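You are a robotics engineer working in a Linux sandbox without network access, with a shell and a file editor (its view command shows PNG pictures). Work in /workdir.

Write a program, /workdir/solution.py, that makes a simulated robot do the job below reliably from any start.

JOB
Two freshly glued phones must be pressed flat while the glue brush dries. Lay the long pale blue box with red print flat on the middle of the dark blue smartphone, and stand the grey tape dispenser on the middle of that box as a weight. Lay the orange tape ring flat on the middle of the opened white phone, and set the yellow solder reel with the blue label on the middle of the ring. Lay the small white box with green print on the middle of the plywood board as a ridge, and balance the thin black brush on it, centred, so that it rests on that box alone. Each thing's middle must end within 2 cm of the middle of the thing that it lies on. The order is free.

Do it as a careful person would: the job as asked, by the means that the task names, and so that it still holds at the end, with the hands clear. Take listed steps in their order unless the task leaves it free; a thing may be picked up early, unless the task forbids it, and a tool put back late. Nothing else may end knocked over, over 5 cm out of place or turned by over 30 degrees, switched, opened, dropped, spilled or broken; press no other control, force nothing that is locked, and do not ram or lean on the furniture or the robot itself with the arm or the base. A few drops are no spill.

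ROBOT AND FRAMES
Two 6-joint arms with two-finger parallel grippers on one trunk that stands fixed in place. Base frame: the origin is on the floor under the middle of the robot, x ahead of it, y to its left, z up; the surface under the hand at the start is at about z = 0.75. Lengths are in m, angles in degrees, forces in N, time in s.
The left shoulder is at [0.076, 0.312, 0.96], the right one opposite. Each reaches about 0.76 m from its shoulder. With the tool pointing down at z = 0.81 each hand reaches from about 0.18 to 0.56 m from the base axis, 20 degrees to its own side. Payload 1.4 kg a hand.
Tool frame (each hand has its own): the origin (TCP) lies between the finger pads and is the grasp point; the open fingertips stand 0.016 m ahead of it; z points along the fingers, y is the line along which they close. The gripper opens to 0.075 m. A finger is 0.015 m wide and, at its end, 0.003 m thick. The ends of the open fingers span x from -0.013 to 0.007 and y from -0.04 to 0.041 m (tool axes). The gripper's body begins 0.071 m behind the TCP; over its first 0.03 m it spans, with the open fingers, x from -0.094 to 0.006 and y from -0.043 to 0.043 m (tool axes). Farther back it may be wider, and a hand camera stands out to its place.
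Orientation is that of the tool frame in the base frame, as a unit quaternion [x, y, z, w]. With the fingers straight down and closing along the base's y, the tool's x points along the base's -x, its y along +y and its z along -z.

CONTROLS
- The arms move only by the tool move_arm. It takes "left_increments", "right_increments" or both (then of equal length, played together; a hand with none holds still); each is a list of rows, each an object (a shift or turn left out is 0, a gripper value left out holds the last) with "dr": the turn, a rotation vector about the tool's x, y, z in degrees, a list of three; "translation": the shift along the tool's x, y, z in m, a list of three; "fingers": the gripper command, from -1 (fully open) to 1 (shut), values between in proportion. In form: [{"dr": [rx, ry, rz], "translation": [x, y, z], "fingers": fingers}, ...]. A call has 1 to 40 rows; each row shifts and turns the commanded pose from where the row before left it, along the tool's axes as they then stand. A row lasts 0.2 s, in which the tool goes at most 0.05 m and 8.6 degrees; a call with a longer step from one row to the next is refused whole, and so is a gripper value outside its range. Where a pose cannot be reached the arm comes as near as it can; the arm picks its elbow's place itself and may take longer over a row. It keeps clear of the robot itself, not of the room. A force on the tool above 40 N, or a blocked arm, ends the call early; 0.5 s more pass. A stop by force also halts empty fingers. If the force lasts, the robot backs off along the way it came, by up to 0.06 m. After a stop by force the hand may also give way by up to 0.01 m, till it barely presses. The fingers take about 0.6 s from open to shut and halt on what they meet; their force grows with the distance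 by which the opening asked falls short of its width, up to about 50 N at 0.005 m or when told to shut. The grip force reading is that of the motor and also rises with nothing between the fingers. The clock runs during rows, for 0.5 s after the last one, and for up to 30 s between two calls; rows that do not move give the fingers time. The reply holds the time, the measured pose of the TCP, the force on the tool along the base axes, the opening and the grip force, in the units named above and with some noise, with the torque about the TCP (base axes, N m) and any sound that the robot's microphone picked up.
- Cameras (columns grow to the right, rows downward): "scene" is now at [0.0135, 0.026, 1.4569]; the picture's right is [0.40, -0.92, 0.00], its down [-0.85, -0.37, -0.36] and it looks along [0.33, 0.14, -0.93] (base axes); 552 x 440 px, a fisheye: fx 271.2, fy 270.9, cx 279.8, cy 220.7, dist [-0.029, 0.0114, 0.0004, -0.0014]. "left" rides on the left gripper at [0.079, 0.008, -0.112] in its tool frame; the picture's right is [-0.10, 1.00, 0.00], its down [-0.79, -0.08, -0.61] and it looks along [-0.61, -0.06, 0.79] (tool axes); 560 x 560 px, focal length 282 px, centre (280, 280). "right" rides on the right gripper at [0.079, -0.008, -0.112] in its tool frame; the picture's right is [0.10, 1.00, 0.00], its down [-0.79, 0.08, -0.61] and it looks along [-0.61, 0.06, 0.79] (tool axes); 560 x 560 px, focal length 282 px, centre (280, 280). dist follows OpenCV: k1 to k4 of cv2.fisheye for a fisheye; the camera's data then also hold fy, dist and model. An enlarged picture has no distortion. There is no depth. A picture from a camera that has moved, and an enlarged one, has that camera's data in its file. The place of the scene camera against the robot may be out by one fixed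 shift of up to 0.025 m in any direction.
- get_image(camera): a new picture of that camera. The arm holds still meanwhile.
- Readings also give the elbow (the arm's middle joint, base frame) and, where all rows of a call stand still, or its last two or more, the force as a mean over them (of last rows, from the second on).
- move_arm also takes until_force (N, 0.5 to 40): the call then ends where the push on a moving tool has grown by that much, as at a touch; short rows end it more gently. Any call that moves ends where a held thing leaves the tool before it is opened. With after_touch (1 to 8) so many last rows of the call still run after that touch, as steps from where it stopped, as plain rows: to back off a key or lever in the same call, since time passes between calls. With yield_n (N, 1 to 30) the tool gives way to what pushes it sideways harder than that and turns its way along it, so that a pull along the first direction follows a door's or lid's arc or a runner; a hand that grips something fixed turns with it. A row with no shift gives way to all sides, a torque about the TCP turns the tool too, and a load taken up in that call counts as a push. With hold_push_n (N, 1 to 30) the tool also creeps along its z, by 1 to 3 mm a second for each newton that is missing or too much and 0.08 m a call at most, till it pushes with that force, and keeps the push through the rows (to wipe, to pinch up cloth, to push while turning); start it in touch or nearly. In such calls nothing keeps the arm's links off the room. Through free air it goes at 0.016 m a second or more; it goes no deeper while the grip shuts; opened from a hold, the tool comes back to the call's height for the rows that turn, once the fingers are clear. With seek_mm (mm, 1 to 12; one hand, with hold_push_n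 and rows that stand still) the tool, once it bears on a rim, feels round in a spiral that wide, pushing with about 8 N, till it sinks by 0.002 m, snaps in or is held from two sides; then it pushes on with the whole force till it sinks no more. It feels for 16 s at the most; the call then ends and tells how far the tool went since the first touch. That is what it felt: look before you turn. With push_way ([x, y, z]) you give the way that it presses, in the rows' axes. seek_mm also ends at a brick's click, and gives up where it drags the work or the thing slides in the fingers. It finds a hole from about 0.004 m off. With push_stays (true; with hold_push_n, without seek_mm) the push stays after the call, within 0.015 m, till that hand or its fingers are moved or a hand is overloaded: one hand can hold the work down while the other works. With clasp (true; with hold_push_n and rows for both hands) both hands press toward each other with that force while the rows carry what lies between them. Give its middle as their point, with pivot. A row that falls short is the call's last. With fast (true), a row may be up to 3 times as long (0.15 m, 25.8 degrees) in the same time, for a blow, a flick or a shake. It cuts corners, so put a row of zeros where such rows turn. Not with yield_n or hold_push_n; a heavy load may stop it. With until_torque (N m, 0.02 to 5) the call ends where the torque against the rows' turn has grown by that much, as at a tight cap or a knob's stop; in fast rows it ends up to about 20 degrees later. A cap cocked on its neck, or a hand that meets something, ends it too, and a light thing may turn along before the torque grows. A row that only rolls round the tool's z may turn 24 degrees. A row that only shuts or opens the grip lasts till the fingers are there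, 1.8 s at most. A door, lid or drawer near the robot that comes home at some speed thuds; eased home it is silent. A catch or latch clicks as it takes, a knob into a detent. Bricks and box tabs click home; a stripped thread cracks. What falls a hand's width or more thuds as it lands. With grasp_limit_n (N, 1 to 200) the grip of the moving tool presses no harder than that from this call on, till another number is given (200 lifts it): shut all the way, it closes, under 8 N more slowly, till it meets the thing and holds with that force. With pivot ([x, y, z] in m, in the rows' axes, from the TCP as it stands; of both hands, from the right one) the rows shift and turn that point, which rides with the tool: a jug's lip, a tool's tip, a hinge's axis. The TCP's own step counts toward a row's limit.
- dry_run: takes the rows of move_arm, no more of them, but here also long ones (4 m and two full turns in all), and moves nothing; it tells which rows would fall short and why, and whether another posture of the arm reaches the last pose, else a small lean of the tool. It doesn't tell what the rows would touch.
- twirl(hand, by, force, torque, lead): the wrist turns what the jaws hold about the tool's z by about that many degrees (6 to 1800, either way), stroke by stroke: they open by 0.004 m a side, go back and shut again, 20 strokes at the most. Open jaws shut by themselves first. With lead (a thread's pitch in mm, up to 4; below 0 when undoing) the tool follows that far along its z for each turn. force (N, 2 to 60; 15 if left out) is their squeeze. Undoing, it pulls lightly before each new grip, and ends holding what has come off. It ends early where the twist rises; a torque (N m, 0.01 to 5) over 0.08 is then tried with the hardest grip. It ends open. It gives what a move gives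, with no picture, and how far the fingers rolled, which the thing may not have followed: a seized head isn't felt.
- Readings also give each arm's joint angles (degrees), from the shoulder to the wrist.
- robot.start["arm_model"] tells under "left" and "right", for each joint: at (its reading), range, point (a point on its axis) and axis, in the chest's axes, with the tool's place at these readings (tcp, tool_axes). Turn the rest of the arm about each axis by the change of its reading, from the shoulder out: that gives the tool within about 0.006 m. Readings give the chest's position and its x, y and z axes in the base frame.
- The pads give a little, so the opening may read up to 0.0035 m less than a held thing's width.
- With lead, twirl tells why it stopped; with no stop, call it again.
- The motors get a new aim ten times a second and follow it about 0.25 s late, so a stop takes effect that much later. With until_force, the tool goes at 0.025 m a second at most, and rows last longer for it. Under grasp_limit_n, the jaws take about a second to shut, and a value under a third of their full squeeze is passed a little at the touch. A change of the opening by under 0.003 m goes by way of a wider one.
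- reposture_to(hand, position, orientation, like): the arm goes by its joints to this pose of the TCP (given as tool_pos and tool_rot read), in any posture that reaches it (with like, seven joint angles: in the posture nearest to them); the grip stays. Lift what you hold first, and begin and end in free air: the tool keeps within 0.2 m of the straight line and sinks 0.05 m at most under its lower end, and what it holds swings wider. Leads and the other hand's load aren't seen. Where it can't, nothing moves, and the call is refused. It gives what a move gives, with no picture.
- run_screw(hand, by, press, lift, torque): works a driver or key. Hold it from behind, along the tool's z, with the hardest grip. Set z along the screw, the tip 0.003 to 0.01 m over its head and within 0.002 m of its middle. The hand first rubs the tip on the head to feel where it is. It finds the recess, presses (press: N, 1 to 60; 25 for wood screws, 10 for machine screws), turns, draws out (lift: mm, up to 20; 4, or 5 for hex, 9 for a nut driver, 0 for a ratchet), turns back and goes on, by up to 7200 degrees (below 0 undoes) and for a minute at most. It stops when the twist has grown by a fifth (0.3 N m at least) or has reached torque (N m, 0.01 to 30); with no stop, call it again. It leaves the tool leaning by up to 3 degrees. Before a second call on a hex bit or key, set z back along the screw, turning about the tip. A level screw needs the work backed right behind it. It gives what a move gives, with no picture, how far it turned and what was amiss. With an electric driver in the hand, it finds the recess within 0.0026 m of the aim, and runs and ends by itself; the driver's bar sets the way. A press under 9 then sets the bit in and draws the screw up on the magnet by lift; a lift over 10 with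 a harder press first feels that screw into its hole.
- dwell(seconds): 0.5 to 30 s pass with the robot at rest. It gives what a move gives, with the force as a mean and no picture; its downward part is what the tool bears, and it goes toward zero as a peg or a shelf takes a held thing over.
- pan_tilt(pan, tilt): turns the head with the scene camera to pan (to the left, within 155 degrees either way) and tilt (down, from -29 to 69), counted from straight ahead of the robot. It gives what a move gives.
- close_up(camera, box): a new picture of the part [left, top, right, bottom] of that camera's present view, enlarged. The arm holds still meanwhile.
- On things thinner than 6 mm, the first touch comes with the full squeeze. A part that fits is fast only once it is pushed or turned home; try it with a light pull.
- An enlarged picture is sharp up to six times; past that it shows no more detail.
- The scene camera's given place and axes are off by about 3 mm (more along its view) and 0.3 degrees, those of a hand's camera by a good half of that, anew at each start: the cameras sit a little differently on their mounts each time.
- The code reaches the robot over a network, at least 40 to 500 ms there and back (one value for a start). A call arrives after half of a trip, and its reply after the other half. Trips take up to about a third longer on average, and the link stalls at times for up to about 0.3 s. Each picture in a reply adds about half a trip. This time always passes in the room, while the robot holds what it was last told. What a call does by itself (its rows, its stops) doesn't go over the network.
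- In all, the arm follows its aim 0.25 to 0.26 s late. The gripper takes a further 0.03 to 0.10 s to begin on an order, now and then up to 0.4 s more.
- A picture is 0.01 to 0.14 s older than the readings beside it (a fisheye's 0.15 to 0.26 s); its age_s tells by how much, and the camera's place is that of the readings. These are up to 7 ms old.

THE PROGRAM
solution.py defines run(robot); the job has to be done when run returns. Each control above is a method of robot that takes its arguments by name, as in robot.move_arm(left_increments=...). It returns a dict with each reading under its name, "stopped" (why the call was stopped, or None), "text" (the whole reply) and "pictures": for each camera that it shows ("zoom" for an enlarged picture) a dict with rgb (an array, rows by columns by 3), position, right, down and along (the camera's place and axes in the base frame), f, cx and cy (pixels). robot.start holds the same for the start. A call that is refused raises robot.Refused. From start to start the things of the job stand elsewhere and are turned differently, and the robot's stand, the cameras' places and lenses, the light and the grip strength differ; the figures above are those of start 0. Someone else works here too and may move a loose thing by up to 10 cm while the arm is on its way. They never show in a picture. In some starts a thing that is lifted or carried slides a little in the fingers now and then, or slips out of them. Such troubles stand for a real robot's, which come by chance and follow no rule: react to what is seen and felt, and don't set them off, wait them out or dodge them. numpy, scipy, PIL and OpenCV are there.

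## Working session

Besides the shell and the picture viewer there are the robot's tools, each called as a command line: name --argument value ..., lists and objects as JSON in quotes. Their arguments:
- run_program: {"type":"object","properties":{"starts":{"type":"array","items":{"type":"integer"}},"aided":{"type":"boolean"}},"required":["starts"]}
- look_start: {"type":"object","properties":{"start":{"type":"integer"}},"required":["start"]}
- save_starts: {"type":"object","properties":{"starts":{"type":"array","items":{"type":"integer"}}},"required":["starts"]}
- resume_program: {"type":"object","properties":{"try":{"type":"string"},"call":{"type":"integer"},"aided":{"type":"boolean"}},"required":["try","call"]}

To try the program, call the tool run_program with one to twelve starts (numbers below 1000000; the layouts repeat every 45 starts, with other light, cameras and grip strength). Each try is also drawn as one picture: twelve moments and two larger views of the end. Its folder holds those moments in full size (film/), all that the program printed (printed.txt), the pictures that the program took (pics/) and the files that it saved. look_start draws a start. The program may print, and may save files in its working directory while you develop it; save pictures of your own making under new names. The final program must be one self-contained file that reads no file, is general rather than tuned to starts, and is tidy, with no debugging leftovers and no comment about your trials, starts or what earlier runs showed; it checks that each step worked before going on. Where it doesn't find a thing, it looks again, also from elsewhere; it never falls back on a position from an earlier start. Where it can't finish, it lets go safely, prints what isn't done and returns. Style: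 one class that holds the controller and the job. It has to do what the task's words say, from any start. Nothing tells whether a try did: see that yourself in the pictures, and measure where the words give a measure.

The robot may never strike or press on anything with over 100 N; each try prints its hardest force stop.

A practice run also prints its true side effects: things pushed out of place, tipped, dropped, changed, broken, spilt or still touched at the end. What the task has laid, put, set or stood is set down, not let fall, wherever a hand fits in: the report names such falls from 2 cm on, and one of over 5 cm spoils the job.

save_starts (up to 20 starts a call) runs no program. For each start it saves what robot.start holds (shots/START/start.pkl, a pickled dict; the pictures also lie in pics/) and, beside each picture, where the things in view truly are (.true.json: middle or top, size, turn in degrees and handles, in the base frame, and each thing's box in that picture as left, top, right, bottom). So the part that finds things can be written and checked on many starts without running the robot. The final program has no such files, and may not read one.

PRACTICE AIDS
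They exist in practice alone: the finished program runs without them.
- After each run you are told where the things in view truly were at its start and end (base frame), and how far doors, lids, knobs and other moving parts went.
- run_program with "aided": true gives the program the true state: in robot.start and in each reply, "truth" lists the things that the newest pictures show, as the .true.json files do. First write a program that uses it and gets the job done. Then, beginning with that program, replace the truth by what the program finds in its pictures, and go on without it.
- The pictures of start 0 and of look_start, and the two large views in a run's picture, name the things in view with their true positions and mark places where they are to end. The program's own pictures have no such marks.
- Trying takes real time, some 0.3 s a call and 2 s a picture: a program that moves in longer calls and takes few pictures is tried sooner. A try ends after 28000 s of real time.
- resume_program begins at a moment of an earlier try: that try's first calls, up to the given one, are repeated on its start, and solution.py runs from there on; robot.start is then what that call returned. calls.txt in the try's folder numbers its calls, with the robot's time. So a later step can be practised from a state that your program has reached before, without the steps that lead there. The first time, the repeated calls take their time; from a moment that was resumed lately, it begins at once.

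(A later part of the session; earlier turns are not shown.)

```bash
cd /workdir; sed -n 1,400p dev/main.py
```

```text
"""Weigh down two freshly glued phones and balance the glue brush on a ridge.

The head camera maps the table top from above and finds the things on it by their shape and
colours. The arms' own readings are off by degrees, so each hand learns its true pose by matching
its camera's picture with that map. The things are then carried one by one, and the table is
looked over again after each, until every thing lies on the middle of the one it belongs on.

A thing's place is [x, y, height of its underside, yaw]. A hand's pose is [x, y, z, heading, tilt,
bank]: the fingers close across the heading, lean toward it by the tilt and to its left by the bank.
"""
import itertools

import cv2
import numpy as np
from scipy.optimize import least_squares
from scipy.spatial.transform import Rotation

# What goes on what, in the preferred order.
JOB = {"ring": "white phone", "reel": "ring", "white box": "board", "brush": "white box",
       "blue box": "smartphone", "dispenser": "blue box"}

# The map shows the table's plane at 1 mm a pixel, with x upward and y to the left.
TABLE = 0.75
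MAP_CORNER = np.array([0.92, 0.64])
MAP_SHAPE = (800, 1260)
PIXEL = 0.001
TILES_X, TILES_Y = ((0.22, 0.5), (0.5, 0.86)), ((-0.19, 0.19), (-0.52, -0.19), (0.19, 0.56))
MEAN_COLOUR = np.array([138, 100, 90], np.float32)
# Matching a hand's picture with the map: coarseness, half a patch and its reach in pixels, tolerance.
STAGES = ((2, 12, 26, 0.002), (1, 16, 14, 0.001), (1, 14, 4, 0.0006))

# Ranges of brightness, of (R - G) / (R + G + B), of (G - B) / (R + G + B) and, if it matters, of grain.
COLOURS = {
    "white": ((135, 999), (-0.06, 0.04), (-0.06, 0.045)),
    "pale blue": ((135, 999), (-0.11, 0.04), (-0.07, 0.045)),
    "pale": ((95, 999), (-0.06, 0.055), (-0.06, 0.085)),
    "grey": ((45, 235), (-0.04, 0.055), (-0.04, 0.035)),
    "black": ((24, 108), (-0.035, 0.048), (-0.035, 0.022), (-1, 0.13)),
    "bristles": ((45, 999), (-0.015, 0.07), (0.012, 0.1), (0.18, 9)),
    "red": ((0, 190), (0.17, 1), (-0.09, 0.06)),
    "green": ((50, 215), (-1, -0.02), (0.085, 1)),
    "navy": ((15, 150), (-0.15, 0.03), (-1, -0.04)),
    "blue": ((55, 235), (-1, -0.015), (-1, -0.035)),
    "yellow": ((45, 230), (-0.02, 0.15), (0.11, 1)),
    "orange": ((30, 210), (0.17, 0.5), (0.125, 1)),
    "amber": ((70, 235), (0.055, 0.5), (0.055, 1)),
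    "cream": ((135, 999), (-0.05, 0.075), (0.02, 0.17)),
    "brown": ((55, 140), (0.12, 0.23), (0.05, 0.12)),
}
BURNT_OUT = 228  # glare leaves no colour beyond this, so it counts for any glossy one

# Sizes in mm, in the thing's own axes (x along it, z up from its underside).
# paint: (colour, share of the region that shows it, region); a region is a block
#   (x0, x1, y0, y1, z0, z1) or a band round the axis (r0, r1, z0, z1).
# lines: further sharp edges, as (x, y, z) corners; circles: the like, as (r, z).
# walls: the height of its upright sides, where that is not its whole height.
THINGS = {
    "dispenser": dict(
        size=(150, 58, 72), walls=0,
        paint=[("glossy cream", 0.8, (-48, -12, -6, 6, 67, 71)), ("glossy cream", 0.85, (10, 60, -6, 6, 58, 63)),
               ("grey", 0.8, (68, 73, 13, 25, 52, 53)), ("grey", 0.8, (68, 73, -25, -13, 52, 53)),
               ("grey", 0.55, (-70, 60, -26, 26, 5, 25))],
        lines=[[(-72, 27 * s, 24), (-60, 27 * s, 42), (-35, 27 * s, 52), (20, 27 * s, 33), (40, 27 * s, 34),
                (56, 27 * s, 53), (74, 27 * s, 53)] for s in (-1, 1)]
        + [[(-53, 9.5 * s, 62), (-40, 9.5 * s, 70), (-24, 9.5 * s, 72), (70, 9.5 * s, 55)] for s in (-1, 1)]
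        + [[(x, -y, z), (x, y, z)] for x, y, z in ((-76, 25, 10), (-62, 9, 37), (70, 9, 55), (75, 25, 53))]),
    "reel": dict(
        size=(52, 52, 26), round=True, circles=[(23, 26)],
        paint=[("glossy blue", 0.65, (8, 21, 26, 26)), ("yellow", 0.7, (24, 25, 26, 26)),
               ("white", 0.75, (-16, -8, -12, 12, 26, 26))]),
    "blue box": dict(
        size=(120, 50, 24), lines=[[(-58, -18, 24), (58, -18, 24)]],
        paint=[("pale blue", 0.75, (-57, -2, -14, 23, 24, 24)), ("pale blue", 0.95, (2, 22, -14, 23, 24, 24)),
               ("red", 0.9, (29, 46, 0, 12, 24, 24)), ("red", 0.6, (-50, -31, 1, 10, 24, 24))]),
    "white box": dict(
        size=(100, 40, 30), lines=[[(-48, -15, 30), (48, -15, 30)]],
        paint=[("white", 0.7, (-47, -2, -12, 18, 30, 30)), ("white", 0.95, (2, 18, -12, 18, 30, 30)),
               ("green", 0.9, (24, 38, 0, 9, 30, 30)), ("green", 0.7, (-45, 45, -19, -16, 30, 30))]),
    "smartphone": dict(
        size=(158, 76, 9), walls=7,
        paint=[("navy", 0.9, (-73, 0, -32, 32, 9, 9)), ("navy", 0.9, (0, 73, -32, 32, 9, 9))]),
    "white phone": dict(
        size=(142, 72, 7),
        paint=[("grey", 0.85, (-56, 0, -20, 20, 6, 6)), ("grey", 0.85, (18, 36, -20, 20, 6, 6)),
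               ("amber", 0.5, (10, 15, -22, 4, 6, 6)), ("not amber", 0.85, (42, 65, -28, 28, 5, 5)),
               ("pale", 0.8, (-62, 62, 34.5, 35.5, 6, 6)), ("pale", 0.8, (-62, 62, -35.5, -34.5, 6, 6))]),
    "board": dict(
        size=(266, 108, 9),
        paint=[("brown", 0.85, (-126, -30, -48, 48, 9, 9)), ("brown", 0.85, (30, 126, -48, 48, 9, 9))]),
    "ring": dict(
        size=(52, 52, 12), round=True, circles=[(17.5, 12)],
        paint=[("amber", 0.85, (19, 25, 12, 12)), ("orange", 0.35, (26, 26, 2, 9)),
               ("orange", 0.3, (17.5, 17.5, 2, 9))]),
    "brush": dict(
        size=(140, 8.5, 16), walls=4,
        paint=[("black", 0.85, (-22, 20, -1.5, 1.5, 4, 4)), ("black", 0.9, (20, 66, -1.5, 1.5, 4, 4)),
               ("bristles", 0.8, (-65, -38, -3, 3, 13, 16)),
               ("not black", 0.7, (-30, 70, 9, 13, 3, 3)), ("not black", 0.7, (-30, 70, -13, -9, 3, 3))]),
}
# Matches (colours + 1.5 edges) at which a thing is still there, newly found, and beyond doubt.
STILL_THERE, FOUND, CERTAIN = 1.05, 1.3, 1.45

# How things are gripped, in mm, degrees and N. width: what lies between the fingers; tips: heights of
# the fingertips over the underside, best first; shifts: distances from the middle, along the thing;
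# rim: the distance from the middle, across it; tilt, bank: the most; cost: of choosing this grip.
# A ring too far for the usual grip is pinched by its wall; one farther still is first hooked nearer.
USUAL = dict(shifts=(0,), rim=0, squeeze=20, tilt=45, bank=0, weight=0, cost=0)
GRIPS = (
    dict(USUAL, name="ring", width=52, opening=72, tips=(3,)),
    dict(USUAL, name="ring", width=10, opening=28, tips=(0,), rim=20, bank=33, cost=0.6),
    dict(USUAL, name="ring", width=0, opening=0, tips=(9,), rim=9, bank=57, cost=4),
    dict(USUAL, name="reel", width=52, opening=72, tips=(3,), squeeze=25, weight=1),
    dict(USUAL, name="white box", width=40, opening=60, tips=(6, 12), shifts=(0, -18, 18), tilt=40),
    dict(USUAL, name="white box", width=40, opening=49, tips=(6, 12), shifts=(0, -18, 18, -34, 34), tilt=40, cost=1),
    dict(USUAL, name="brush", width=8, opening=30, tips=(0,), shifts=(0, 15, 30), tilt=40),
    dict(USUAL, name="blue box", width=50, opening=70, tips=(5, 11), shifts=(0, -20, 20)),
    dict(USUAL, name="blue box", width=50, opening=59, tips=(5, 11), shifts=(0, -20, 20, -42, 42), cost=1),
    dict(USUAL, name="dispenser", width=58, opening=75, tips=(13, 18), squeeze=200, weight=6),
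)
# How much it matters that a thing lies along its support.
ALONG = {"brush": 3, "blue box": 0.6, "dispenser": 1}
# The miss, in mm, beyond which a thing is worth placing again.
NEAR = {"ring": 9, "reel": 8, "white box": 9, "brush": 12, "blue box": 9, "dispenser": 13}
OVERHANG = 0.015  # how far beyond its support's edge a thing's middle may seem to lie
REEL_TAIL = 0.01  # the reel's loose wire end shifts its middle off its axis
BRUSH_SHIFT = 0.008  # toward its handle where it lies across the ridge, since its head is the heavy end

# The arms: where they swivel, and their links from the shoulder to the fingers.
ARM_BASES = {"left": np.array([0.06, 0.3, 0.96]), "right": np.array([0.06, -0.3, 0.96])}
SHOULDER_OUT, UPPER_ARM, FOREARM, ELBOW_OFFSET, WRIST_LINK = 0.02, 0.264, 0.2522, np.radians(13.76), 0.074
WRIST_TO_TCP = np.array([0.044, 0, 0.1663])
DOWN = np.diag([-1.0, 1.0, -1.0])
SAG = 0.002  # how far a stretched arm sinks, and draws in, for each newton that it bears
PARKED = {"left": np.array([0.22, 0.48, 1.0, 0.5, 0, 0]), "right": np.array([0.24, -0.36, 1.0, -0.2, 0, 0])}
SEARCH_POSES = ((0.38, 0.9), (0.38, 0.1), (0.38, -0.6), (0.52, -0.45), (0.52, 0.15))  # distance, heading (left arm)
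RIGHTMOST = -0.49  # for a wrist; a wall stands at the table's right end
BODY_NORMAL, BODY_OFFSET = np.array([0.82, 0, 0.57]), 0.64  # a plane that keeps a hand's camera off the robot's base

# The gripper in its own axes. A finger's sections, as (z, front x, back x, thickness).
FINGER = ((0.016, 0.007, -0.008, 0.003), (0.0, 0.009, -0.014, 0.008), (-0.02, 0.011, -0.027, 0.015),
          (-0.04, 0.013, -0.041, 0.024), (-0.062, 0.015, -0.056, 0.034))
FINGERTIP = np.array([0.003, 0, 0.016])
CAMERA, CAMERA_LEAN = np.array([0.079, 0, -0.112]), np.radians(37.5)
WIDEST = 0.075
RAIL_ROW = 372  # a hand's picture shows only the gripper from this row on


class PhonePress:
    """The controller and the job."""

    def __init__(self, robot):
        self.robot = robot
        self.state = robot.start
        self.places = {}
        self.homes = {}
        self.doubted = {name: [] for name in THINGS}
        self.errors = {hand: np.zeros(6) for hand in ARM_BASES}
        self.registered_at = {}
        self.working = None
        self.tried = []
        self.held = None
        self.tile_boxes = []
        self.camera_drop = 0.0
        self.table_view = None
        self.tries = dict.fromkeys(JOB, 0)
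        self.placings = dict.fromkeys(JOB, 0)
        self.searches = 0

    # ------------------------------------------------------------------ geometry

    @staticmethod
    def turn(yaw):
        return Rotation.from_euler("z", yaw).as_matrix()

    @staticmethod
    def way(heading):
        return np.stack([np.cos(heading), np.sin(heading)], -1)

    @staticmethod
    def wrap(angle):
        return (angle + np.pi) % (2 * np.pi) - np.pi

    @staticmethod
    def size(name):
        return np.array(THINGS[name]["size"]) / 1000

    def top(self, name):
        return self.places[name][2] + self.size(name)[2]

    def put(self, points, place):
        """Points of a thing's own frame, in the base frame."""
        return points @ self.turn(place[3]).T + place[:3]

    @staticmethod
    def circle(radius, z, count=40):
        angles = np.linspace(0, 2 * np.pi, count + 1)
        return np.c_[radius * np.cos(angles), radius * np.sin(angles), np.full(count + 1, z)]

    def outline(self, name, z):
        """The closed outline of a thing's footprint, at a height of its own frame."""
        a, b = self.size(name)[:2] / 2
        if THINGS[name].get("round"):
            return self.circle(a, z)
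        return np.array([(a, b, z), (-a, b, z), (-a, -b, z), (a, -b, z), (a, b, z)])

    def hull(self, name, grown):
        """Points that enclose a thing where it is, with a margin."""
        if THINGS[name].get("walls") == 0:
            upper = np.concatenate(THINGS[name]["lines"]) / 1000 + (0, 0, 0.005)
        else:
            upper = self.outline(name, self.size(name)[2])
        points = np.r_[self.outline(name, 0), upper][:, None] + self.circle(grown, 0, 8)
        return self.put(points.reshape(-1, 3), self.places[name])

    def covers(self, name, point, margin=OVERHANG):
        """Whether a thing's footprint, with a margin, holds the point."""
        outline = self.put(self.outline(name, 0), self.places[name])[:, :2].astype(np.float32)
        return cv2.pointPolygonTest(outline, (float(point[0]), float(point[1])), True) > -margin

    def load(self, name):
        """The things that lie over this one, highest first."""
        over = [other for other, place in self.places.items()
                if other != name and place[2] > self.top(name) - 0.002 and self.covers(name, place)]
        return sorted(over, key=self.top, reverse=True)

    def carrier(self, place):
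        """The thing on which something in this place lies, or None."""
        return next((name for name in self.places
                     if abs(self.top(name) - place[2]) < 0.002 and self.covers(name, place)), None)

    # ------------------------------------------------------------------ pictures

    @staticmethod
    def camera_axes(picture):
        return np.array([picture["right"], picture["down"], picture["along"]])

    def project(self, picture, points):
        x, y, z = self.camera_axes(picture) @ (np.asarray(points) - picture["position"]).T
        if "dist" in picture:
            off = np.hypot(x, y) + 1e-9
            angle = np.arctan2(off, z)
            z = off / (angle * np.polyval([*picture["dist"][::-1], 1], angle ** 2))
        return np.c_[picture["cx"] + picture["f"] * x / z, picture["cy"] + picture["f"] * y / z]

    def sights(self, picture, pixels):
        """The unit lines of sight through pixels of a picture without distortion."""
        rays = np.c_[pixels - (picture["cx"], picture["cy"]), np.full(len(pixels), picture["f"])]
        return rays @ self.camera_axes(picture) / np.linalg.norm(rays, axis=1, keepdims=True)

    @staticmethod
    def along_sight(eye, points, z):
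        """Where the lines of sight through the points meet a height."""
        return eye + (points - eye) * (eye[2] - z) / np.maximum(eye[2] - points[..., 2:3], 0.002)

    def on_map(self, eye, points):
        """The rows and columns of the map in which points appear from the eye."""
        return (MAP_CORNER - self.along_sight(eye, points, TABLE)[..., :2]) / PIXEL

    @staticmethod
    def fill(image, columns_rows, value):
        cv2.fillConvexPoly(image, cv2.convexHull(np.round(columns_rows).astype(np.int32, order="C")), value)

    @staticmethod
    def lens(picture):
        return np.array([[picture["f"], 0, picture["cx"] - 0.5], [0, picture["f"], picture["cy"] - 0.5], [0, 0, 1]])

    def flatten(self, picture):
        """A picture laid on the table's plane, and the part of the map that it shows."""
        plane = np.array([[0, -PIXEL, MAP_CORNER[0]], [-PIXEL, 0, MAP_CORNER[1]], [0, 0, TABLE]])
        plane[:, 2] -= picture["position"]
        warp = self.lens(picture) @ self.camera_axes(picture) @ plane
        free = picture.get("free", np.ones(picture["rgb"].shape[:2], np.uint8))
        rgb, shown = (cv2.warpPerspective(image, warp, MAP_SHAPE[::-1], flags=cv2.INTER_LINEAR | cv2.WARP_INVERSE_MAP)
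                      for image in (picture["rgb"], free))
        rows, columns = np.ogrid[:MAP_SHAPE[0], :MAP_SHAPE[1]]
        ahead = warp[2, 0] * columns + warp[2, 1] * rows + warp[2, 2] > 0
        return rgb.astype(np.float32), (cv2.erode(shown, np.ones((5, 5), np.uint8)) > 0) & ahead

    def mosaic(self, tiles):
        """The head's enlarged pictures joined into one view, evened out in exposure and colour."""
        tiles = [dict(tile, position=np.subtract(tile["position"], (0, 0, self.camera_drop))) for tile in tiles]
        rgb, shown = self.flatten(tiles[0])
        glare = rgb.min(2) > BURNT_OUT
        for tile in tiles[1:]:
            part, new = self.flatten(tile)
            glare[new & ~shown] = part[new & ~shown].min(1) > BURNT_OUT
            rgb[new & ~shown] = part[new & ~shown] * rgb[new & shown].mean(0) / part[new & shown].mean(0)
            shown |= new
        rgb *= MEAN_COLOUR / rgb[100:600, 170:1090].mean((0, 1))
        return self.make_view(rgb, shown, glare, tiles[0]["position"])

    @staticmethod
    def make_view(rgb, shown, glare, eye):
        """What the finders work on: colour coordinates, grain and the direction of edges."""
        red, green, blue = cv2.split(rgb)
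        total = red + green + blue + 10
        smooth = cv2.GaussianBlur(np.log(rgb + 25), (0, 0), 0.8)
        down, right = (cv2.Sobel(smooth, cv2.CV_32F, *way, scale=1 / 8) for way in ((0, 1), (1, 0)))
        dd, rr, dr = ((a * b) @ np.ones(3, np.float32) for a, b in ((down, down), (right, right), (down, right)))
        scale = np.sqrt(dd + rr + 1e-6) * (np.sqrt(dd + rr) + 0.15)
        level = np.log(total + 35)
        grain = np.sqrt(np.abs(cv2.blur(level ** 2, (4, 4)) - cv2.blur(level, (4, 4)) ** 2))
        return dict(rgb=rgb, shown=shown, glare=glare, eye=eye, edges=((dd - rr) / scale, 2 * dr / scale),
                    tones=(total / 3, (red - green) / total, (green - blue) / total, grain), colours={})

    def colour(self, view, name):
        """How well each pixel of a view fits a colour, from 0 to 1."""
        if name.startswith("not "):
            return 1 - self.colour(view, name.removeprefix("not "))
        if name.startswith("glossy "):
            return np.maximum(self.colour(view, name.removeprefix("glossy ")), view["glare"])
        if name not in view["colours"]:
            fits = [np.minimum(tone - low, high - tone) / soft + 0.5
                    for tone, (low, high), soft in zip(view["tones"], COLOURS[name], (24, 0.025, 0.025, 0.08))]
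            view["colours"][name] = np.minimum.reduce(fits).clip(0, 1) * view["shown"]
        return view["colours"][name]

    def bare(self, shown, eye, names):
        """The part of what is shown that the named things leave free, seen from the eye."""
        free = shown.astype(np.float32)
        for name in names:
            self.fill(free, self.on_map(eye, self.hull(name, 0.005))[:, ::-1], 0)
        return free

    # ------------------------------------------------------------------ finding things

    @staticmethod
    def region_points(region):
        """Points spread evenly through a region of THINGS."""
        spread = np.random.default_rng(0).random((120, 3))
        if len(region) == 6:
            return (region[::2] + spread * np.subtract(region[1::2], region[::2])) / 1000
        radius, z = (region[::2] + spread[:, :2] * np.subtract(region[1::2], region[::2])).T
        angle = np.linspace(0, 2 * np.pi, len(spread), endpoint=False)
        return np.c_[radius * np.cos(angle), radius * np.sin(angle), z] / 1000

    def edge_points(self, name, place, eye):
        """Points on those edges of a thing that face the eye, and the edges' directions."""
        thing = THINGS[name]
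        lines = [np.array(line) / 1000 for line in thing.get("lines", [])]
        lines += [self.circle(r / 1000, z / 1000) for r, z in thing.get("circles", [])]
        walls = thing.get("walls", thing["size"][2]) / 1000
        if walls:
            lines.append(self.outline(name, walls))
        own_eye = (eye - place[:3]) @ self.turn(place[3])
        foot = self.outline(name, 0)
        lines += [np.array([a, b]) for a, b in zip(foot, foot[1:]) if np.cross(b - a, own_eye - a)[2] < 0]
        points, ways = [], []
        for line in lines:
            for a, b in zip(line, line[1:]):
                count = max(1, round(np.linalg.norm(b - a) / 0.004))
                points += [a + (b - a) * (i + 0.5) / count for i in range(count)]
                ways += [(b - a) / np.linalg.norm(b - a)] * count
        return np.array(points), np.array(ways)

    def sample(self, view, images, points, places):
        """The images' values at a thing's points (columns), for many places of it (rows)."""
        cos, sin = np.cos(places[:, 3:]), np.sin(places[:, 3:])
        x, y, z = points.T
        spots = np.stack([cos * x - sin * y, sin * x + cos * y, z + 0 * cos], -1) + places[:, None, :3]
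        spots = np.ascontiguousarray(self.on_map(view["eye"], spots)[..., ::-1], np.float32)
        return [cv2.remap(image, spots, None, cv2.INTER_LINEAR) for image in images]

    def match(self, view, name, places, free):
        """How well a thing's colours and edges are seen at places near each other, and how much of it."""
        paints = []
        for colour, share, region in THINGS[name]["paint"]:
            fits, seen = self.sample(view, (self.colour(view, colour), free), self.region_points(region), places)
            doubt = 0.1 * seen.shape[1] * (1 - seen.mean(1)) + 1e-6
            paints.append(((fits * seen).sum(1) / share + 0.7 * doubt) / (seen.sum(1) + doubt))
        paints = np.minimum(paints, 1)
        middle = places.mean(0)
        points, ways = self.edge_points(name, middle, view["eye"])
        start, end = (self.on_map(view["eye"], self.put(p, middle)) for p in (points, points + 0.001 * ways))
        angle = 2 * np.arctan2(*(end - start).T[::-1])
        first, second, seen = self.sample(view, (*view["edges"], free), points, places)
        edges = -((first * np.cos(angle) + second * np.sin(angle)) * seen).sum(1) / (seen.sum(1) + 5)
        return (paints.min(0) + paints.mean(0)) / 2 + 1.5 * edges, seen.mean(1)

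    def fit(self, view, name, guess, steps=(0.002, 0.0005)):
        """The match of a thing at its best place near a guess, the share of it in view, and that place."""
        level = guess[2] + max(0.002, self.size(name)[2] - 0.006)
        hiding = [other for other in self.places if other != name and self.top(other) > level]
        free = self.bare(view["shown"], view["eye"], hiding)
        grid = np.mgrid[-4:5, -4:5, 0:1, -3:4].reshape(4, -1).T
        lever = 0.01 if THINGS[name].get("round") else 0.4 * self.size(name)[0]
        for step in steps:
            places = guess + grid * (step, step, 0, step / lever)
            scores, seen = self.match(view, name, places, free)
            best = np.argmax(scores - step * np.linalg.norm(grid, axis=1))
            guess = places[best]
        doubts = sum(np.linalg.norm((guess - place)[:2]) < 0.03 for place in self.doubted[name])
        return scores[best] - 0.1 * doubts * (view is self.table_view), seen[best], guess

    def guesses(self, view, name, around):
        """The places where a view shows a thing's colours best; near a given place, if there is one."""
        coarse, layers, eye = 3, [], view["eye"]
        shape = (MAP_SHAPE[1] // coarse, MAP_SHAPE[0] // coarse)
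        below_eye = self.on_map(eye, eye * (1, 1, 0))
        foot = TABLE if around is None else around[2]
```

```bash
cd /workdir; sed -n 400,780p dev/main.py
```

```text
        foot = TABLE if around is None else around[2]
        free = self.bare(view["shown"], eye, [self.held["name"]] if self.held else [])
        for colour, share, region in THINGS[name]["paint"]:
            points = self.region_points(region)
            zoom = (eye[2] - TABLE) / max(eye[2] - foot - points[:, 2].mean(), 0.01)
            warp = np.c_[np.eye(2) * coarse * zoom, below_eye[::-1] * (1 - zoom)]
            fits = cv2.blur(np.where(free > 0, self.colour(view, colour) / share, np.float32(0.4)), (coarse, coarse))
            layers.append((points, cv2.warpAffine(fits, warp, shape, flags=cv2.INTER_LINEAR | cv2.WARP_INVERSE_MAP)))
        half = int(self.size(name)[0] * 0.6 / PIXEL / coarse) + 1
        best, yaws = np.zeros((2, *shape[::-1]))
        for yaw in np.radians(np.arange(0, 360, 30 if THINGS[name].get("round") else 5)):
            shares = []
            for points, layer in layers:
                kernel = np.zeros((2 * half + 1,) * 2, np.float32)
                cells = (half - (points @ self.turn(yaw).T)[:, :2] / PIXEL / coarse).round().astype(int)
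                np.add.at(kernel, tuple(cells.T), 1 / len(cells))
                shares.append(cv2.filter2D(layer, -1, kernel, borderType=cv2.BORDER_CONSTANT))
            scores = np.min(shares, 0).clip(0, 1) + np.mean(np.clip(shares, 0, 1.3), 0)
            yaws[scores > best] = yaw
            best = np.maximum(best, scores)
        spots = MAP_CORNER - np.indices(best.shape).transpose(1, 2, 0) * coarse * PIXEL
        best[spots[..., 1] < RIGHTMOST - 0.02] = 0
        if around is not None:
            best[np.linalg.norm(spots - around[:2], axis=2) > 0.14] = 0
        for _ in range(10):
            cell = np.unravel_index(best.argmax(), best.shape)
            yield from self.restings(name, np.array([*spots[cell], foot, yaws[cell]]), eye)
            best[np.linalg.norm(spots - spots[cell], axis=2) < 0.014] = 0

    def restings(self, name, place, eye):
        """The places on a thing's line of sight where it could rest on what is there, highest first."""
        rise = self.size(name)[2] / 2
        middle = place[:3] + (0, 0, rise)
        above = self.load(name) if name in self.places else []
        for other in sorted(self.places, key=self.top, reverse=True):
            spot = self.along_sight(eye, middle, self.top(other) + rise)
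            if name in JOB and other not in (name, "brush", *above) and self.covers(other, spot):
                yield np.r_[spot[:2], self.top(other), place[3]]
                if self.covers(other, spot, 0):
                    return
        yield np.r_[self.along_sight(eye, middle, TABLE + rise)[:2], TABLE, place[3]]

    def track(self, view, name):
        """Whether a view shows a thing, or hides too much to tell.

        Its place follows the head's view of the whole thing; any other view must show a clear move.
        """
        known = self.places[name]
        staying, seen, _ = self.fit(view, name, known, (0.0005,))
        score, _, place = self.fit(view, name, known)
        hidden = seen < 0.35
        if hidden:
            staying = score = STILL_THERE
        if score < CERTAIN and not (hidden and view is self.table_view):
            far_score, far_place = self.search(view, name, known)
            if far_score > max(CERTAIN if hidden else FOUND, score + 0.05):
                score, place = far_score, far_place
        if score > STILL_THERE and (score > staying + 0.25 or view is self.table_view and seen > 0.85):
            self.places[name] = place
        return score >= STILL_THERE

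    def search(self, view, name, around=None):
        """The best match for a thing in a view, and its place; less so where it is part hidden or on a stranger."""
        strangers = set(self.places) - {name, JOB.get(name), "board", *(self.load(name) if name in self.places else [])}
        found = []
        for guess in self.guesses(view, name, around):
            score, seen, place = self.fit(view, name, guess)
            astray = place[2] > TABLE + 0.001 and self.carrier(place) in strangers
            found.append((score * (seen > 0.35) - 0.5 * max(0.9 - seen, 0) - 0.15 * astray, place))
        return max(found, key=lambda pair: pair[0])

    def find_missing(self, view):
        for name in THINGS:
            if name not in self.places:
                score, place = self.search(view, name)
                if score > FOUND:
                    self.places[name] = place
                    self.homes.setdefault(name, place)

    def head_tiles(self):
        return [self.robot.close_up(camera="scene", box=box)["pictures"]["zoom"] for box in self.tile_boxes]

    def set_up_head(self):
        """Aim the head at the table, and correct its camera's height by the things' known sizes."""
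        self.state = self.robot.pan_tilt(pan=0, tilt=55)
        scene = self.robot.get_image(camera="scene")["pictures"]["scene"]
        for ys in TILES_Y:
            for xs in TILES_X:
                corners = self.project(scene, [(x, y, TABLE) for x in xs for y in ys])
                self.tile_boxes.append([int(v) for v in np.r_[corners.min(0), corners.max(0) + 1]])
        tiles = self.head_tiles()
        view = self.mosaic(tiles)
        self.find_missing(view)
        drops = np.linspace(-0.035, 0.035, 15)
        scores = -(drops / 0.1) ** 2
        for name in {"board", "blue box", "white box"} & set(self.places):
            place = self.places[name]
            for i, drop in enumerate(drops):
                raised = np.r_[self.along_sight(view["eye"], place[:3], place[2] + drop), place[3]]
                scores[i] += self.fit(view, name, raised, (0.0007, 0.0003))[0] * self.size(name)[0] / 0.25
        self.camera_drop = np.average(drops, weights=np.exp((scores - scores.max()) / 0.02))
        for place in self.places.values():
            place[:2] = self.along_sight(view["eye"], place[:3], place[2] + self.camera_drop)[:2]
        return tiles

    def survey(self, tiles):
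        """Bring the map and the places of all things up to date."""
        view = self.table_view = self.mosaic(tiles)
        for name in sorted(self.places, key=self.top, reverse=True):
            if not self.track(view, name):
                del self.places[name]
        self.find_missing(view)
        rgb, bare = view["rgb"], self.bare(view["shown"], view["eye"], self.places)
        view.clear()
        view.update(rgb=rgb, bare=bare, detail={coarse: self.detail(rgb, bare, coarse) for coarse in (1, 2)})

    # ------------------------------------------------------------------ where a hand truly is

    @staticmethod
    def detail(rgb, free, coarse):
        """The table's fine pattern without the lighting, where it is free."""
        small = (MAP_SHAPE[1] // coarse, MAP_SHAPE[0] // coarse)
        level = np.log(cv2.resize(rgb, small, interpolation=cv2.INTER_AREA) + 12)
        free = cv2.resize(free, small, interpolation=cv2.INTER_AREA)
        mean = cv2.GaussianBlur(level * free[..., None], (0, 0), 8 / coarse)
        mean /= cv2.GaussianBlur(free, (0, 0), 8 / coarse)[..., None] + 1e-3
        return (cv2.GaussianBlur(level, (0, 0), 0.8) - mean) * free[..., None], free

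    def corrected(self, picture, hand, error):
        """A hand's picture with its camera turned about the TCP and shifted by an error of the readings."""
        twist, tcp = Rotation.from_rotvec(error[:3]), self.reading(hand)[0]
        axes = {key: twist.apply(np.array(picture[key])) for key in ("right", "down", "along")}
        return dict(picture, position=tcp + twist.apply(picture["position"] - tcp) + error[3:], **axes)

    def landmarks(self, picture, coarse, half, reach):
        """Patches of the table in a hand's picture: their pixels, and where the map has them."""
        rgb, shown = self.flatten(picture)
        eye = picture["position"]
        detail, free = self.detail(rgb, self.bare(shown, eye, self.places), coarse)
        known, known_free = self.table_view["detail"][coarse]
        rays = self.sights(picture, np.mgrid[10:560:18, 10:RAIL_ROW:18].reshape(2, -1).T)
        cells = self.on_map(eye, eye + 0.1 * rays[rays[:, 2] < -0.32]) / coarse
        spacing, wide, pairs = round(0.7 * half), half + reach, []
        for i, j in np.unique((cells / spacing).round().astype(int), axis=0) * spacing:
            patch = np.s_[i - half:i + half + 1, j - half:j + half + 1]
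            if not (wide <= i < free.shape[0] - wide and wide <= j < free.shape[1] - wide):
                continue
            if free[patch].mean() < 0.8 or known_free[patch].mean() < 0.5:
                continue
            scores = cv2.matchTemplate(known[i - wide:i + wide + 1, j - wide:j + wide + 1], detail[patch],
                                       cv2.TM_CCOEFF_NORMED)
            a, b = np.unravel_index(scores.argmax(), scores.shape)
            if scores[a, b] > 0.5 and 0 < a < 2 * reach and 0 < b < 2 * reach:
                fine = [(low - high) / (2 * (low - 2 * peak + high) - 1e-9)
                        for low, peak, high in (scores[a - 1:a + 2, b], scores[a, b - 1:b + 2])]
                pairs.append([(i, j), (i + a + fine[0] - reach, j + b + fine[1] - reach)])
        spots = MAP_CORNER - (np.reshape(pairs, (-1, 2, 2)) * coarse + (coarse - 1) / 2) * PIXEL
        seen, mapped = (np.c_[spots[:, k], np.full(len(spots), TABLE)] for k in (0, 1))
        return self.project(picture, seen), mapped

    def register(self, picture, hand, stages):
        """The error of a hand's readings that makes its picture fit the map, after how many landmarks agree."""
        error = before = self.errors[hand]

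        def misses(error, pixels, mapped):
            moved = self.corrected(picture, hand, error)
            eye = moved["position"]
            return (self.along_sight(eye, eye + self.sights(moved, pixels), TABLE) - mapped)[:, :2]

        for coarse, half, reach, tolerance in stages:
            pixels, mapped = self.landmarks(self.corrected(picture, hand, error), coarse, half, reach)
            if len(pixels) < 8:
                continue
            agreed, _, _, kept = cv2.solvePnPRansac(mapped, pixels - 0.5, self.lens(picture), None, iterationsCount=400,
                                                    reprojectionError=3000 * tolerance, flags=cv2.SOLVEPNP_AP3P)
            if agreed and len(kept) >= 7:
                pair = pixels[kept[:, 0]], mapped[kept[:, 0]]
                error = least_squares(
                    lambda e: np.r_[misses(e, *pair).ravel() / tolerance, (e - before) / ([0.06] * 3 + [0.015] * 3)],
                    error, loss="soft_l1", x_scale=0.02).x
        fitting = (np.linalg.norm(misses(error, pixels, mapped), axis=1) < 0.0015).sum()
        return fitting * (fitting > len(pixels) / 2), error

    def hand_picture(self, hand):
        """A picture from a hand's camera, with the gripper masked."""
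        picture = dict(self.robot.get_image(camera=hand)["pictures"][hand])
        picture["rgb"] = cv2.GaussianBlur(picture["rgb"], (0, 0), 0.7)
        picture["free"] = free = np.ones(picture["rgb"].shape[:2], np.uint8)
        free[RAIL_ROW:] = 0
        tcp, axes = self.reading(hand)
        for finger in self.fingers(self.width(hand)):
            corners = self.project(picture, tcp + finger @ axes.T)
            self.fill(free, (corners[:, None] + self.circle(9, 0, 8)[:, :2]).reshape(-1, 2), 0)
        return picture

    def look(self, hand):
        """Learn a hand's true pose from its camera, from higher up if need be, and give its view of the table."""
        for _ in range(3):
            picture = self.hand_picture(hand)
            agreeing, error = max((self.register(picture, hand, stages) for stages in (STAGES, STAGES[1:])),
                                  key=lambda found: found[0])
            if agreeing >= 14:
                self.errors[hand] = error
                self.registered_at[hand] = self.pose(hand)
            if hand in self.registered_at and self.gap(self.pose(hand), self.registered_at[hand]) < 0.1:
                break
            self.go(hand, self.moved(hand, self.pose(hand), 0.04, -0.015), 0.01)
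        else:
            raise RuntimeError(f"the {hand} hand's picture does not fit the map")
        self.follow_held()
        picture = self.corrected(picture, hand, self.errors[hand])
        rgb, shown = self.flatten(picture)
        glare, eye = rgb.min(2) > BURNT_OUT, picture["position"]
        rows, columns = np.ogrid[:MAP_SHAPE[0], :MAP_SHAPE[1]]
        row, column = self.on_map(eye, eye * (1, 1, 0))
        near = np.hypot(rows - row, columns - column) * PIXEL < 3 * (eye[2] - TABLE)
        both = near & (self.bare(shown, eye, self.places) * self.table_view["bare"] > 0)
        if both.any():
            rgb *= np.median((self.table_view["rgb"][both] + 1) / (rgb[both] + 1), axis=0)
        return self.make_view(rgb, shown, glare, eye)

    # ------------------------------------------------------------------ the arms

    def reading(self, hand):
        return np.array(self.state[f"{hand}_tool_pos"]), Rotation.from_quat(self.state[f"{hand}_tool_rot"]).as_matrix()

    def width(self, hand):
        return self.state[f"{hand}_grip_width"]

    @staticmethod
    def axes(poses):
        """The tool's axes at a pose, or at many."""
        return Rotation.from_euler("ZXY", poses[..., [3, 5, 4]] * (1, 1, -1)).as_matrix() @ DOWN

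    @staticmethod
    def outward(hand, poses):
        """The headings from an arm's base to places or poses."""
        return np.arctan2(poses[..., 1] - ARM_BASES[hand][1], poses[..., 0] - ARM_BASES[hand][0])

    def unwound(self, hand, poses):
        """The poses with their headings counted as the wrist rolls, from straight out."""
        out, poses = self.outward(hand, poses), poses.copy()
        poses[..., 3] = out + self.wrap(poses[..., 3] - out)
        return poses

    def pose(self, hand):
        """A hand's true pose."""
        tcp, axes = self.reading(hand)
        turned = Rotation.from_rotvec(self.errors[hand][:3]) * Rotation.from_matrix(axes @ DOWN)
        heading, bank, nod = turned.as_euler("ZXY")
        return self.unwound(hand, np.r_[tcp + self.errors[hand][3:], heading, -nod, bank])

    def as_read(self, hand, poses):
        """What the readings show when a hand is truly at these poses."""
        error = self.errors[hand]
        return poses[..., :3] - error[3:], Rotation.from_rotvec(-error[:3]).as_matrix() @ self.axes(poses)

    def slack(self, hand, poses):
        """How far poses lie within an arm's reach: 1 is ample, below 0 is out of reach."""
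        tcp, axes = self.as_read(hand, poses)
        x, y, z = (tcp - axes @ WRIST_TO_TCP - ARM_BASES[hand]).T
        own = self.turn(-np.arctan2(y, x)) @ axes
        lean, side = np.arctan2(own[:, 0, 2], -own[:, 2, 2]), np.arcsin(own[:, 1, 2].clip(-1, 1))
        roll = np.arctan2(-own[:, 1, 0], own[:, 1, 1])
        out, up = np.hypot(x, y) - WRIST_LINK * np.sin(lean) - SHOULDER_OUT, z + WRIST_LINK * np.cos(lean)
        stretch = np.hypot(out, up)
        bend = np.arccos(np.clip((stretch ** 2 - UPPER_ARM ** 2 - FOREARM ** 2) / (2 * UPPER_ARM * FOREARM), -1, 1))
        shoulder = np.arctan2(out, up) - np.arctan2(FOREARM * np.sin(bend), UPPER_ARM + FOREARM * np.cos(bend))
        pitch = np.pi - lean - shoulder - bend - ELBOW_OFFSET
        joints = np.radians([86, 86, 115]) - np.abs(np.c_[pitch, side, roll])
        to_wall = ARM_BASES[hand][1] + y - RIGHTMOST
        to_body = (tcp + axes @ CAMERA) @ BODY_NORMAL - BODY_OFFSET
        return np.c_[joints / 0.2, (0.512 - stretch) / 0.02, (out - 0.09) / 0.05, to_wall / 0.05, to_body / 0.02].min(1)

    def command(self, hand, rows, **options):
        self.state = self.robot.move_arm(**{f"{hand}_increments": rows}, **options)
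        self.follow_held()
        if self.held and self.width(hand) < self.held["grip"]["width"] / 1000 - 0.006:
            name, self.held = self.held["name"], None
            self.places[name] = next(self.restings(name, self.places[name], self.places[name][:3] + (0, 0, 1)))
            raise RuntimeError(f"the {name} has left the fingers")
        if self.state["stopped"]:
            raise RuntimeError(f"the {hand} arm stopped: {self.state['stopped']}")

    def step_to(self, hand, poses, pace):
        """One call that takes a hand through the poses, by at most `pace` a row."""
        tcp, axes = self.reading(hand)
        rows = []
        for next_tcp, next_axes in zip(*self.as_read(hand, poses)):
            twist = Rotation.from_matrix(axes.T @ next_axes).as_rotvec()
            count = int(max(np.linalg.norm(next_tcp - tcp) / pace, np.linalg.norm(twist) / 0.13)) + 1
            for _ in range(count):
                shift = axes.T @ (next_tcp - tcp) / count
                rows.append({"translation": shift.tolist(), "dr": np.degrees(twist / count).tolist()})
                axes = axes @ Rotation.from_rotvec(twist / count).as_matrix()
            tcp = next_tcp
        for first in range(0, len(rows), 40):
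            self.command(hand, rows[first:first + 40])

    def go(self, hand, goal, within=0.004, pace=0.025):
        """Move a hand straight to a pose, in stages that each make up for the soft joints' lag."""
        start, goal = self.pose(hand), self.unwound(hand, goal)
        stages = int(max(np.linalg.norm((goal - start)[:3]) / (6 * pace), abs(goal - start)[3] / 0.9)) + 1
        for poses in np.split(np.linspace(start, goal, 3 * stages + 1)[1:], stages):
            self.step_to(hand, poses, pace)
        for _ in range(3):
            if self.gap(self.pose(hand), goal) < within:
                break
            self.step_to(hand, goal[None], pace)

    def gap(self, pose, other):
        """How far two poses are apart, with a turn counted as its swing at 4 cm."""
        return max(np.linalg.norm((pose - other)[:3]), 0.04 * np.abs(self.wrap(pose - other)[3:]).max())

    def moved(self, hand, poses, up=0.0, out=0.0):
        """Poses shifted upward, and outward from an arm's base."""
        poses = poses.copy()
        poses[..., :2] += out * self.way(self.outward(hand, poses))
        poses[..., 2] += up
        return poses

    def set_fingers(self, hand, opening, **options):
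        self.command(hand, [{"fingers": max(1 - 2 * opening / WIDEST, -1.0)}, {}], **options)

    # ------------------------------------------------------------------ keeping clear

    @staticmethod
    def fingers(opening):
        """Points on the two fingers, in the tool's axes."""
        return [np.array([(x, side * (opening / 2 + y), z) for z, front, back, thick in FINGER
                          for x in (front, back) for y in (0, thick)]) for side in (-1, 1)]

    def gripper_points(self, opening):
        """Points on the whole gripper; those of its body and camera with a margin."""
        body = np.mgrid[-0.1:0.012:8j, -0.05:0.05:7j, -0.17:-0.065:2j].reshape(3, -1).T
        camera = np.mgrid[-0.024:0.024:6j, -0.028:0.028:5j, -0.014:0.024:2j].reshape(3, -1).T
        camera = Rotation.from_euler("y", -CAMERA_LEAN).apply(camera) + CAMERA
        return np.concatenate([*self.fingers(opening), body, camera])

    def heights(self, grown, without):
        """A map of how high the things stand."""
        slices = []
        for name in set(self.places) - {without}:
            hull = self.hull(name, grown)
            levels = np.unique(hull[:, 2])
            slices += [(high, hull[hull[:, 2] >= low, :2]) for low, high in zip(levels, levels[1:])]
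        heights = np.full(MAP_SHAPE, TABLE, np.float32)
        for height, points in sorted(slices, key=lambda piece: piece[0]):
            self.fill(heights, ((MAP_CORNER - points) / PIXEL)[:, ::-1], height)
        return heights

    @staticmethod
    def height_at(heights, spots):
        cells = ((MAP_CORNER - spots[..., :2]) / PIXEL).astype(int).clip(0, np.subtract(MAP_SHAPE, 1))
        return heights[cells[..., 0], cells[..., 1]]

    def headroom(self, poses, points, heights):
        """The least height of tool points over the things, at each pose."""
        room = []
        for some in np.array_split(poses, len(poses) // 1000 + 1):
            spots = some[:, None, :3] + points @ self.axes(some).transpose(0, 2, 1)
            room.append((spots[..., 2] - self.height_at(heights, spots)).min(1))
        return np.concatenate(room)

    def travel(self, hand, goal, within=0.004):
        """Take a hand to a pose, over or round the things between, as low as is safe."""
        start, goal = self.pose(hand), self.unwound(hand, goal)
        name = self.held["name"] if self.held else None
        points = self.gripper_points(self.width(hand))
        if name:
            a, b = self.size(name)[:2] / 2
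            underside = self.put(np.mgrid[-a:a:7j, -b:b:3j, 0:0:1j].reshape(3, -1).T, self.places[name])
            points = np.r_[points, (underside - start[:3]) @ self.axes(start)]
        heights = self.heights(0.012, name)
        far = np.linalg.norm((goal - start)[:2])
        margin = np.interp(far, (0.02, 0.15), (0.006, 0.018 if name else 0.035))
        aside = self.way(np.arctan2(*(goal - start)[1::-1]) + np.pi / 2)
        routes = []
        for detour in (0, -0.05, 0.05, -0.1, 0.1) if name and far > 0.1 else (0,):
            via = (start + goal) / 2 + np.r_[aside * detour, 0, 0, 0, 0]
            path = np.r_[np.linspace(start, via, 15), np.linspace(via, goal, 15)]
```

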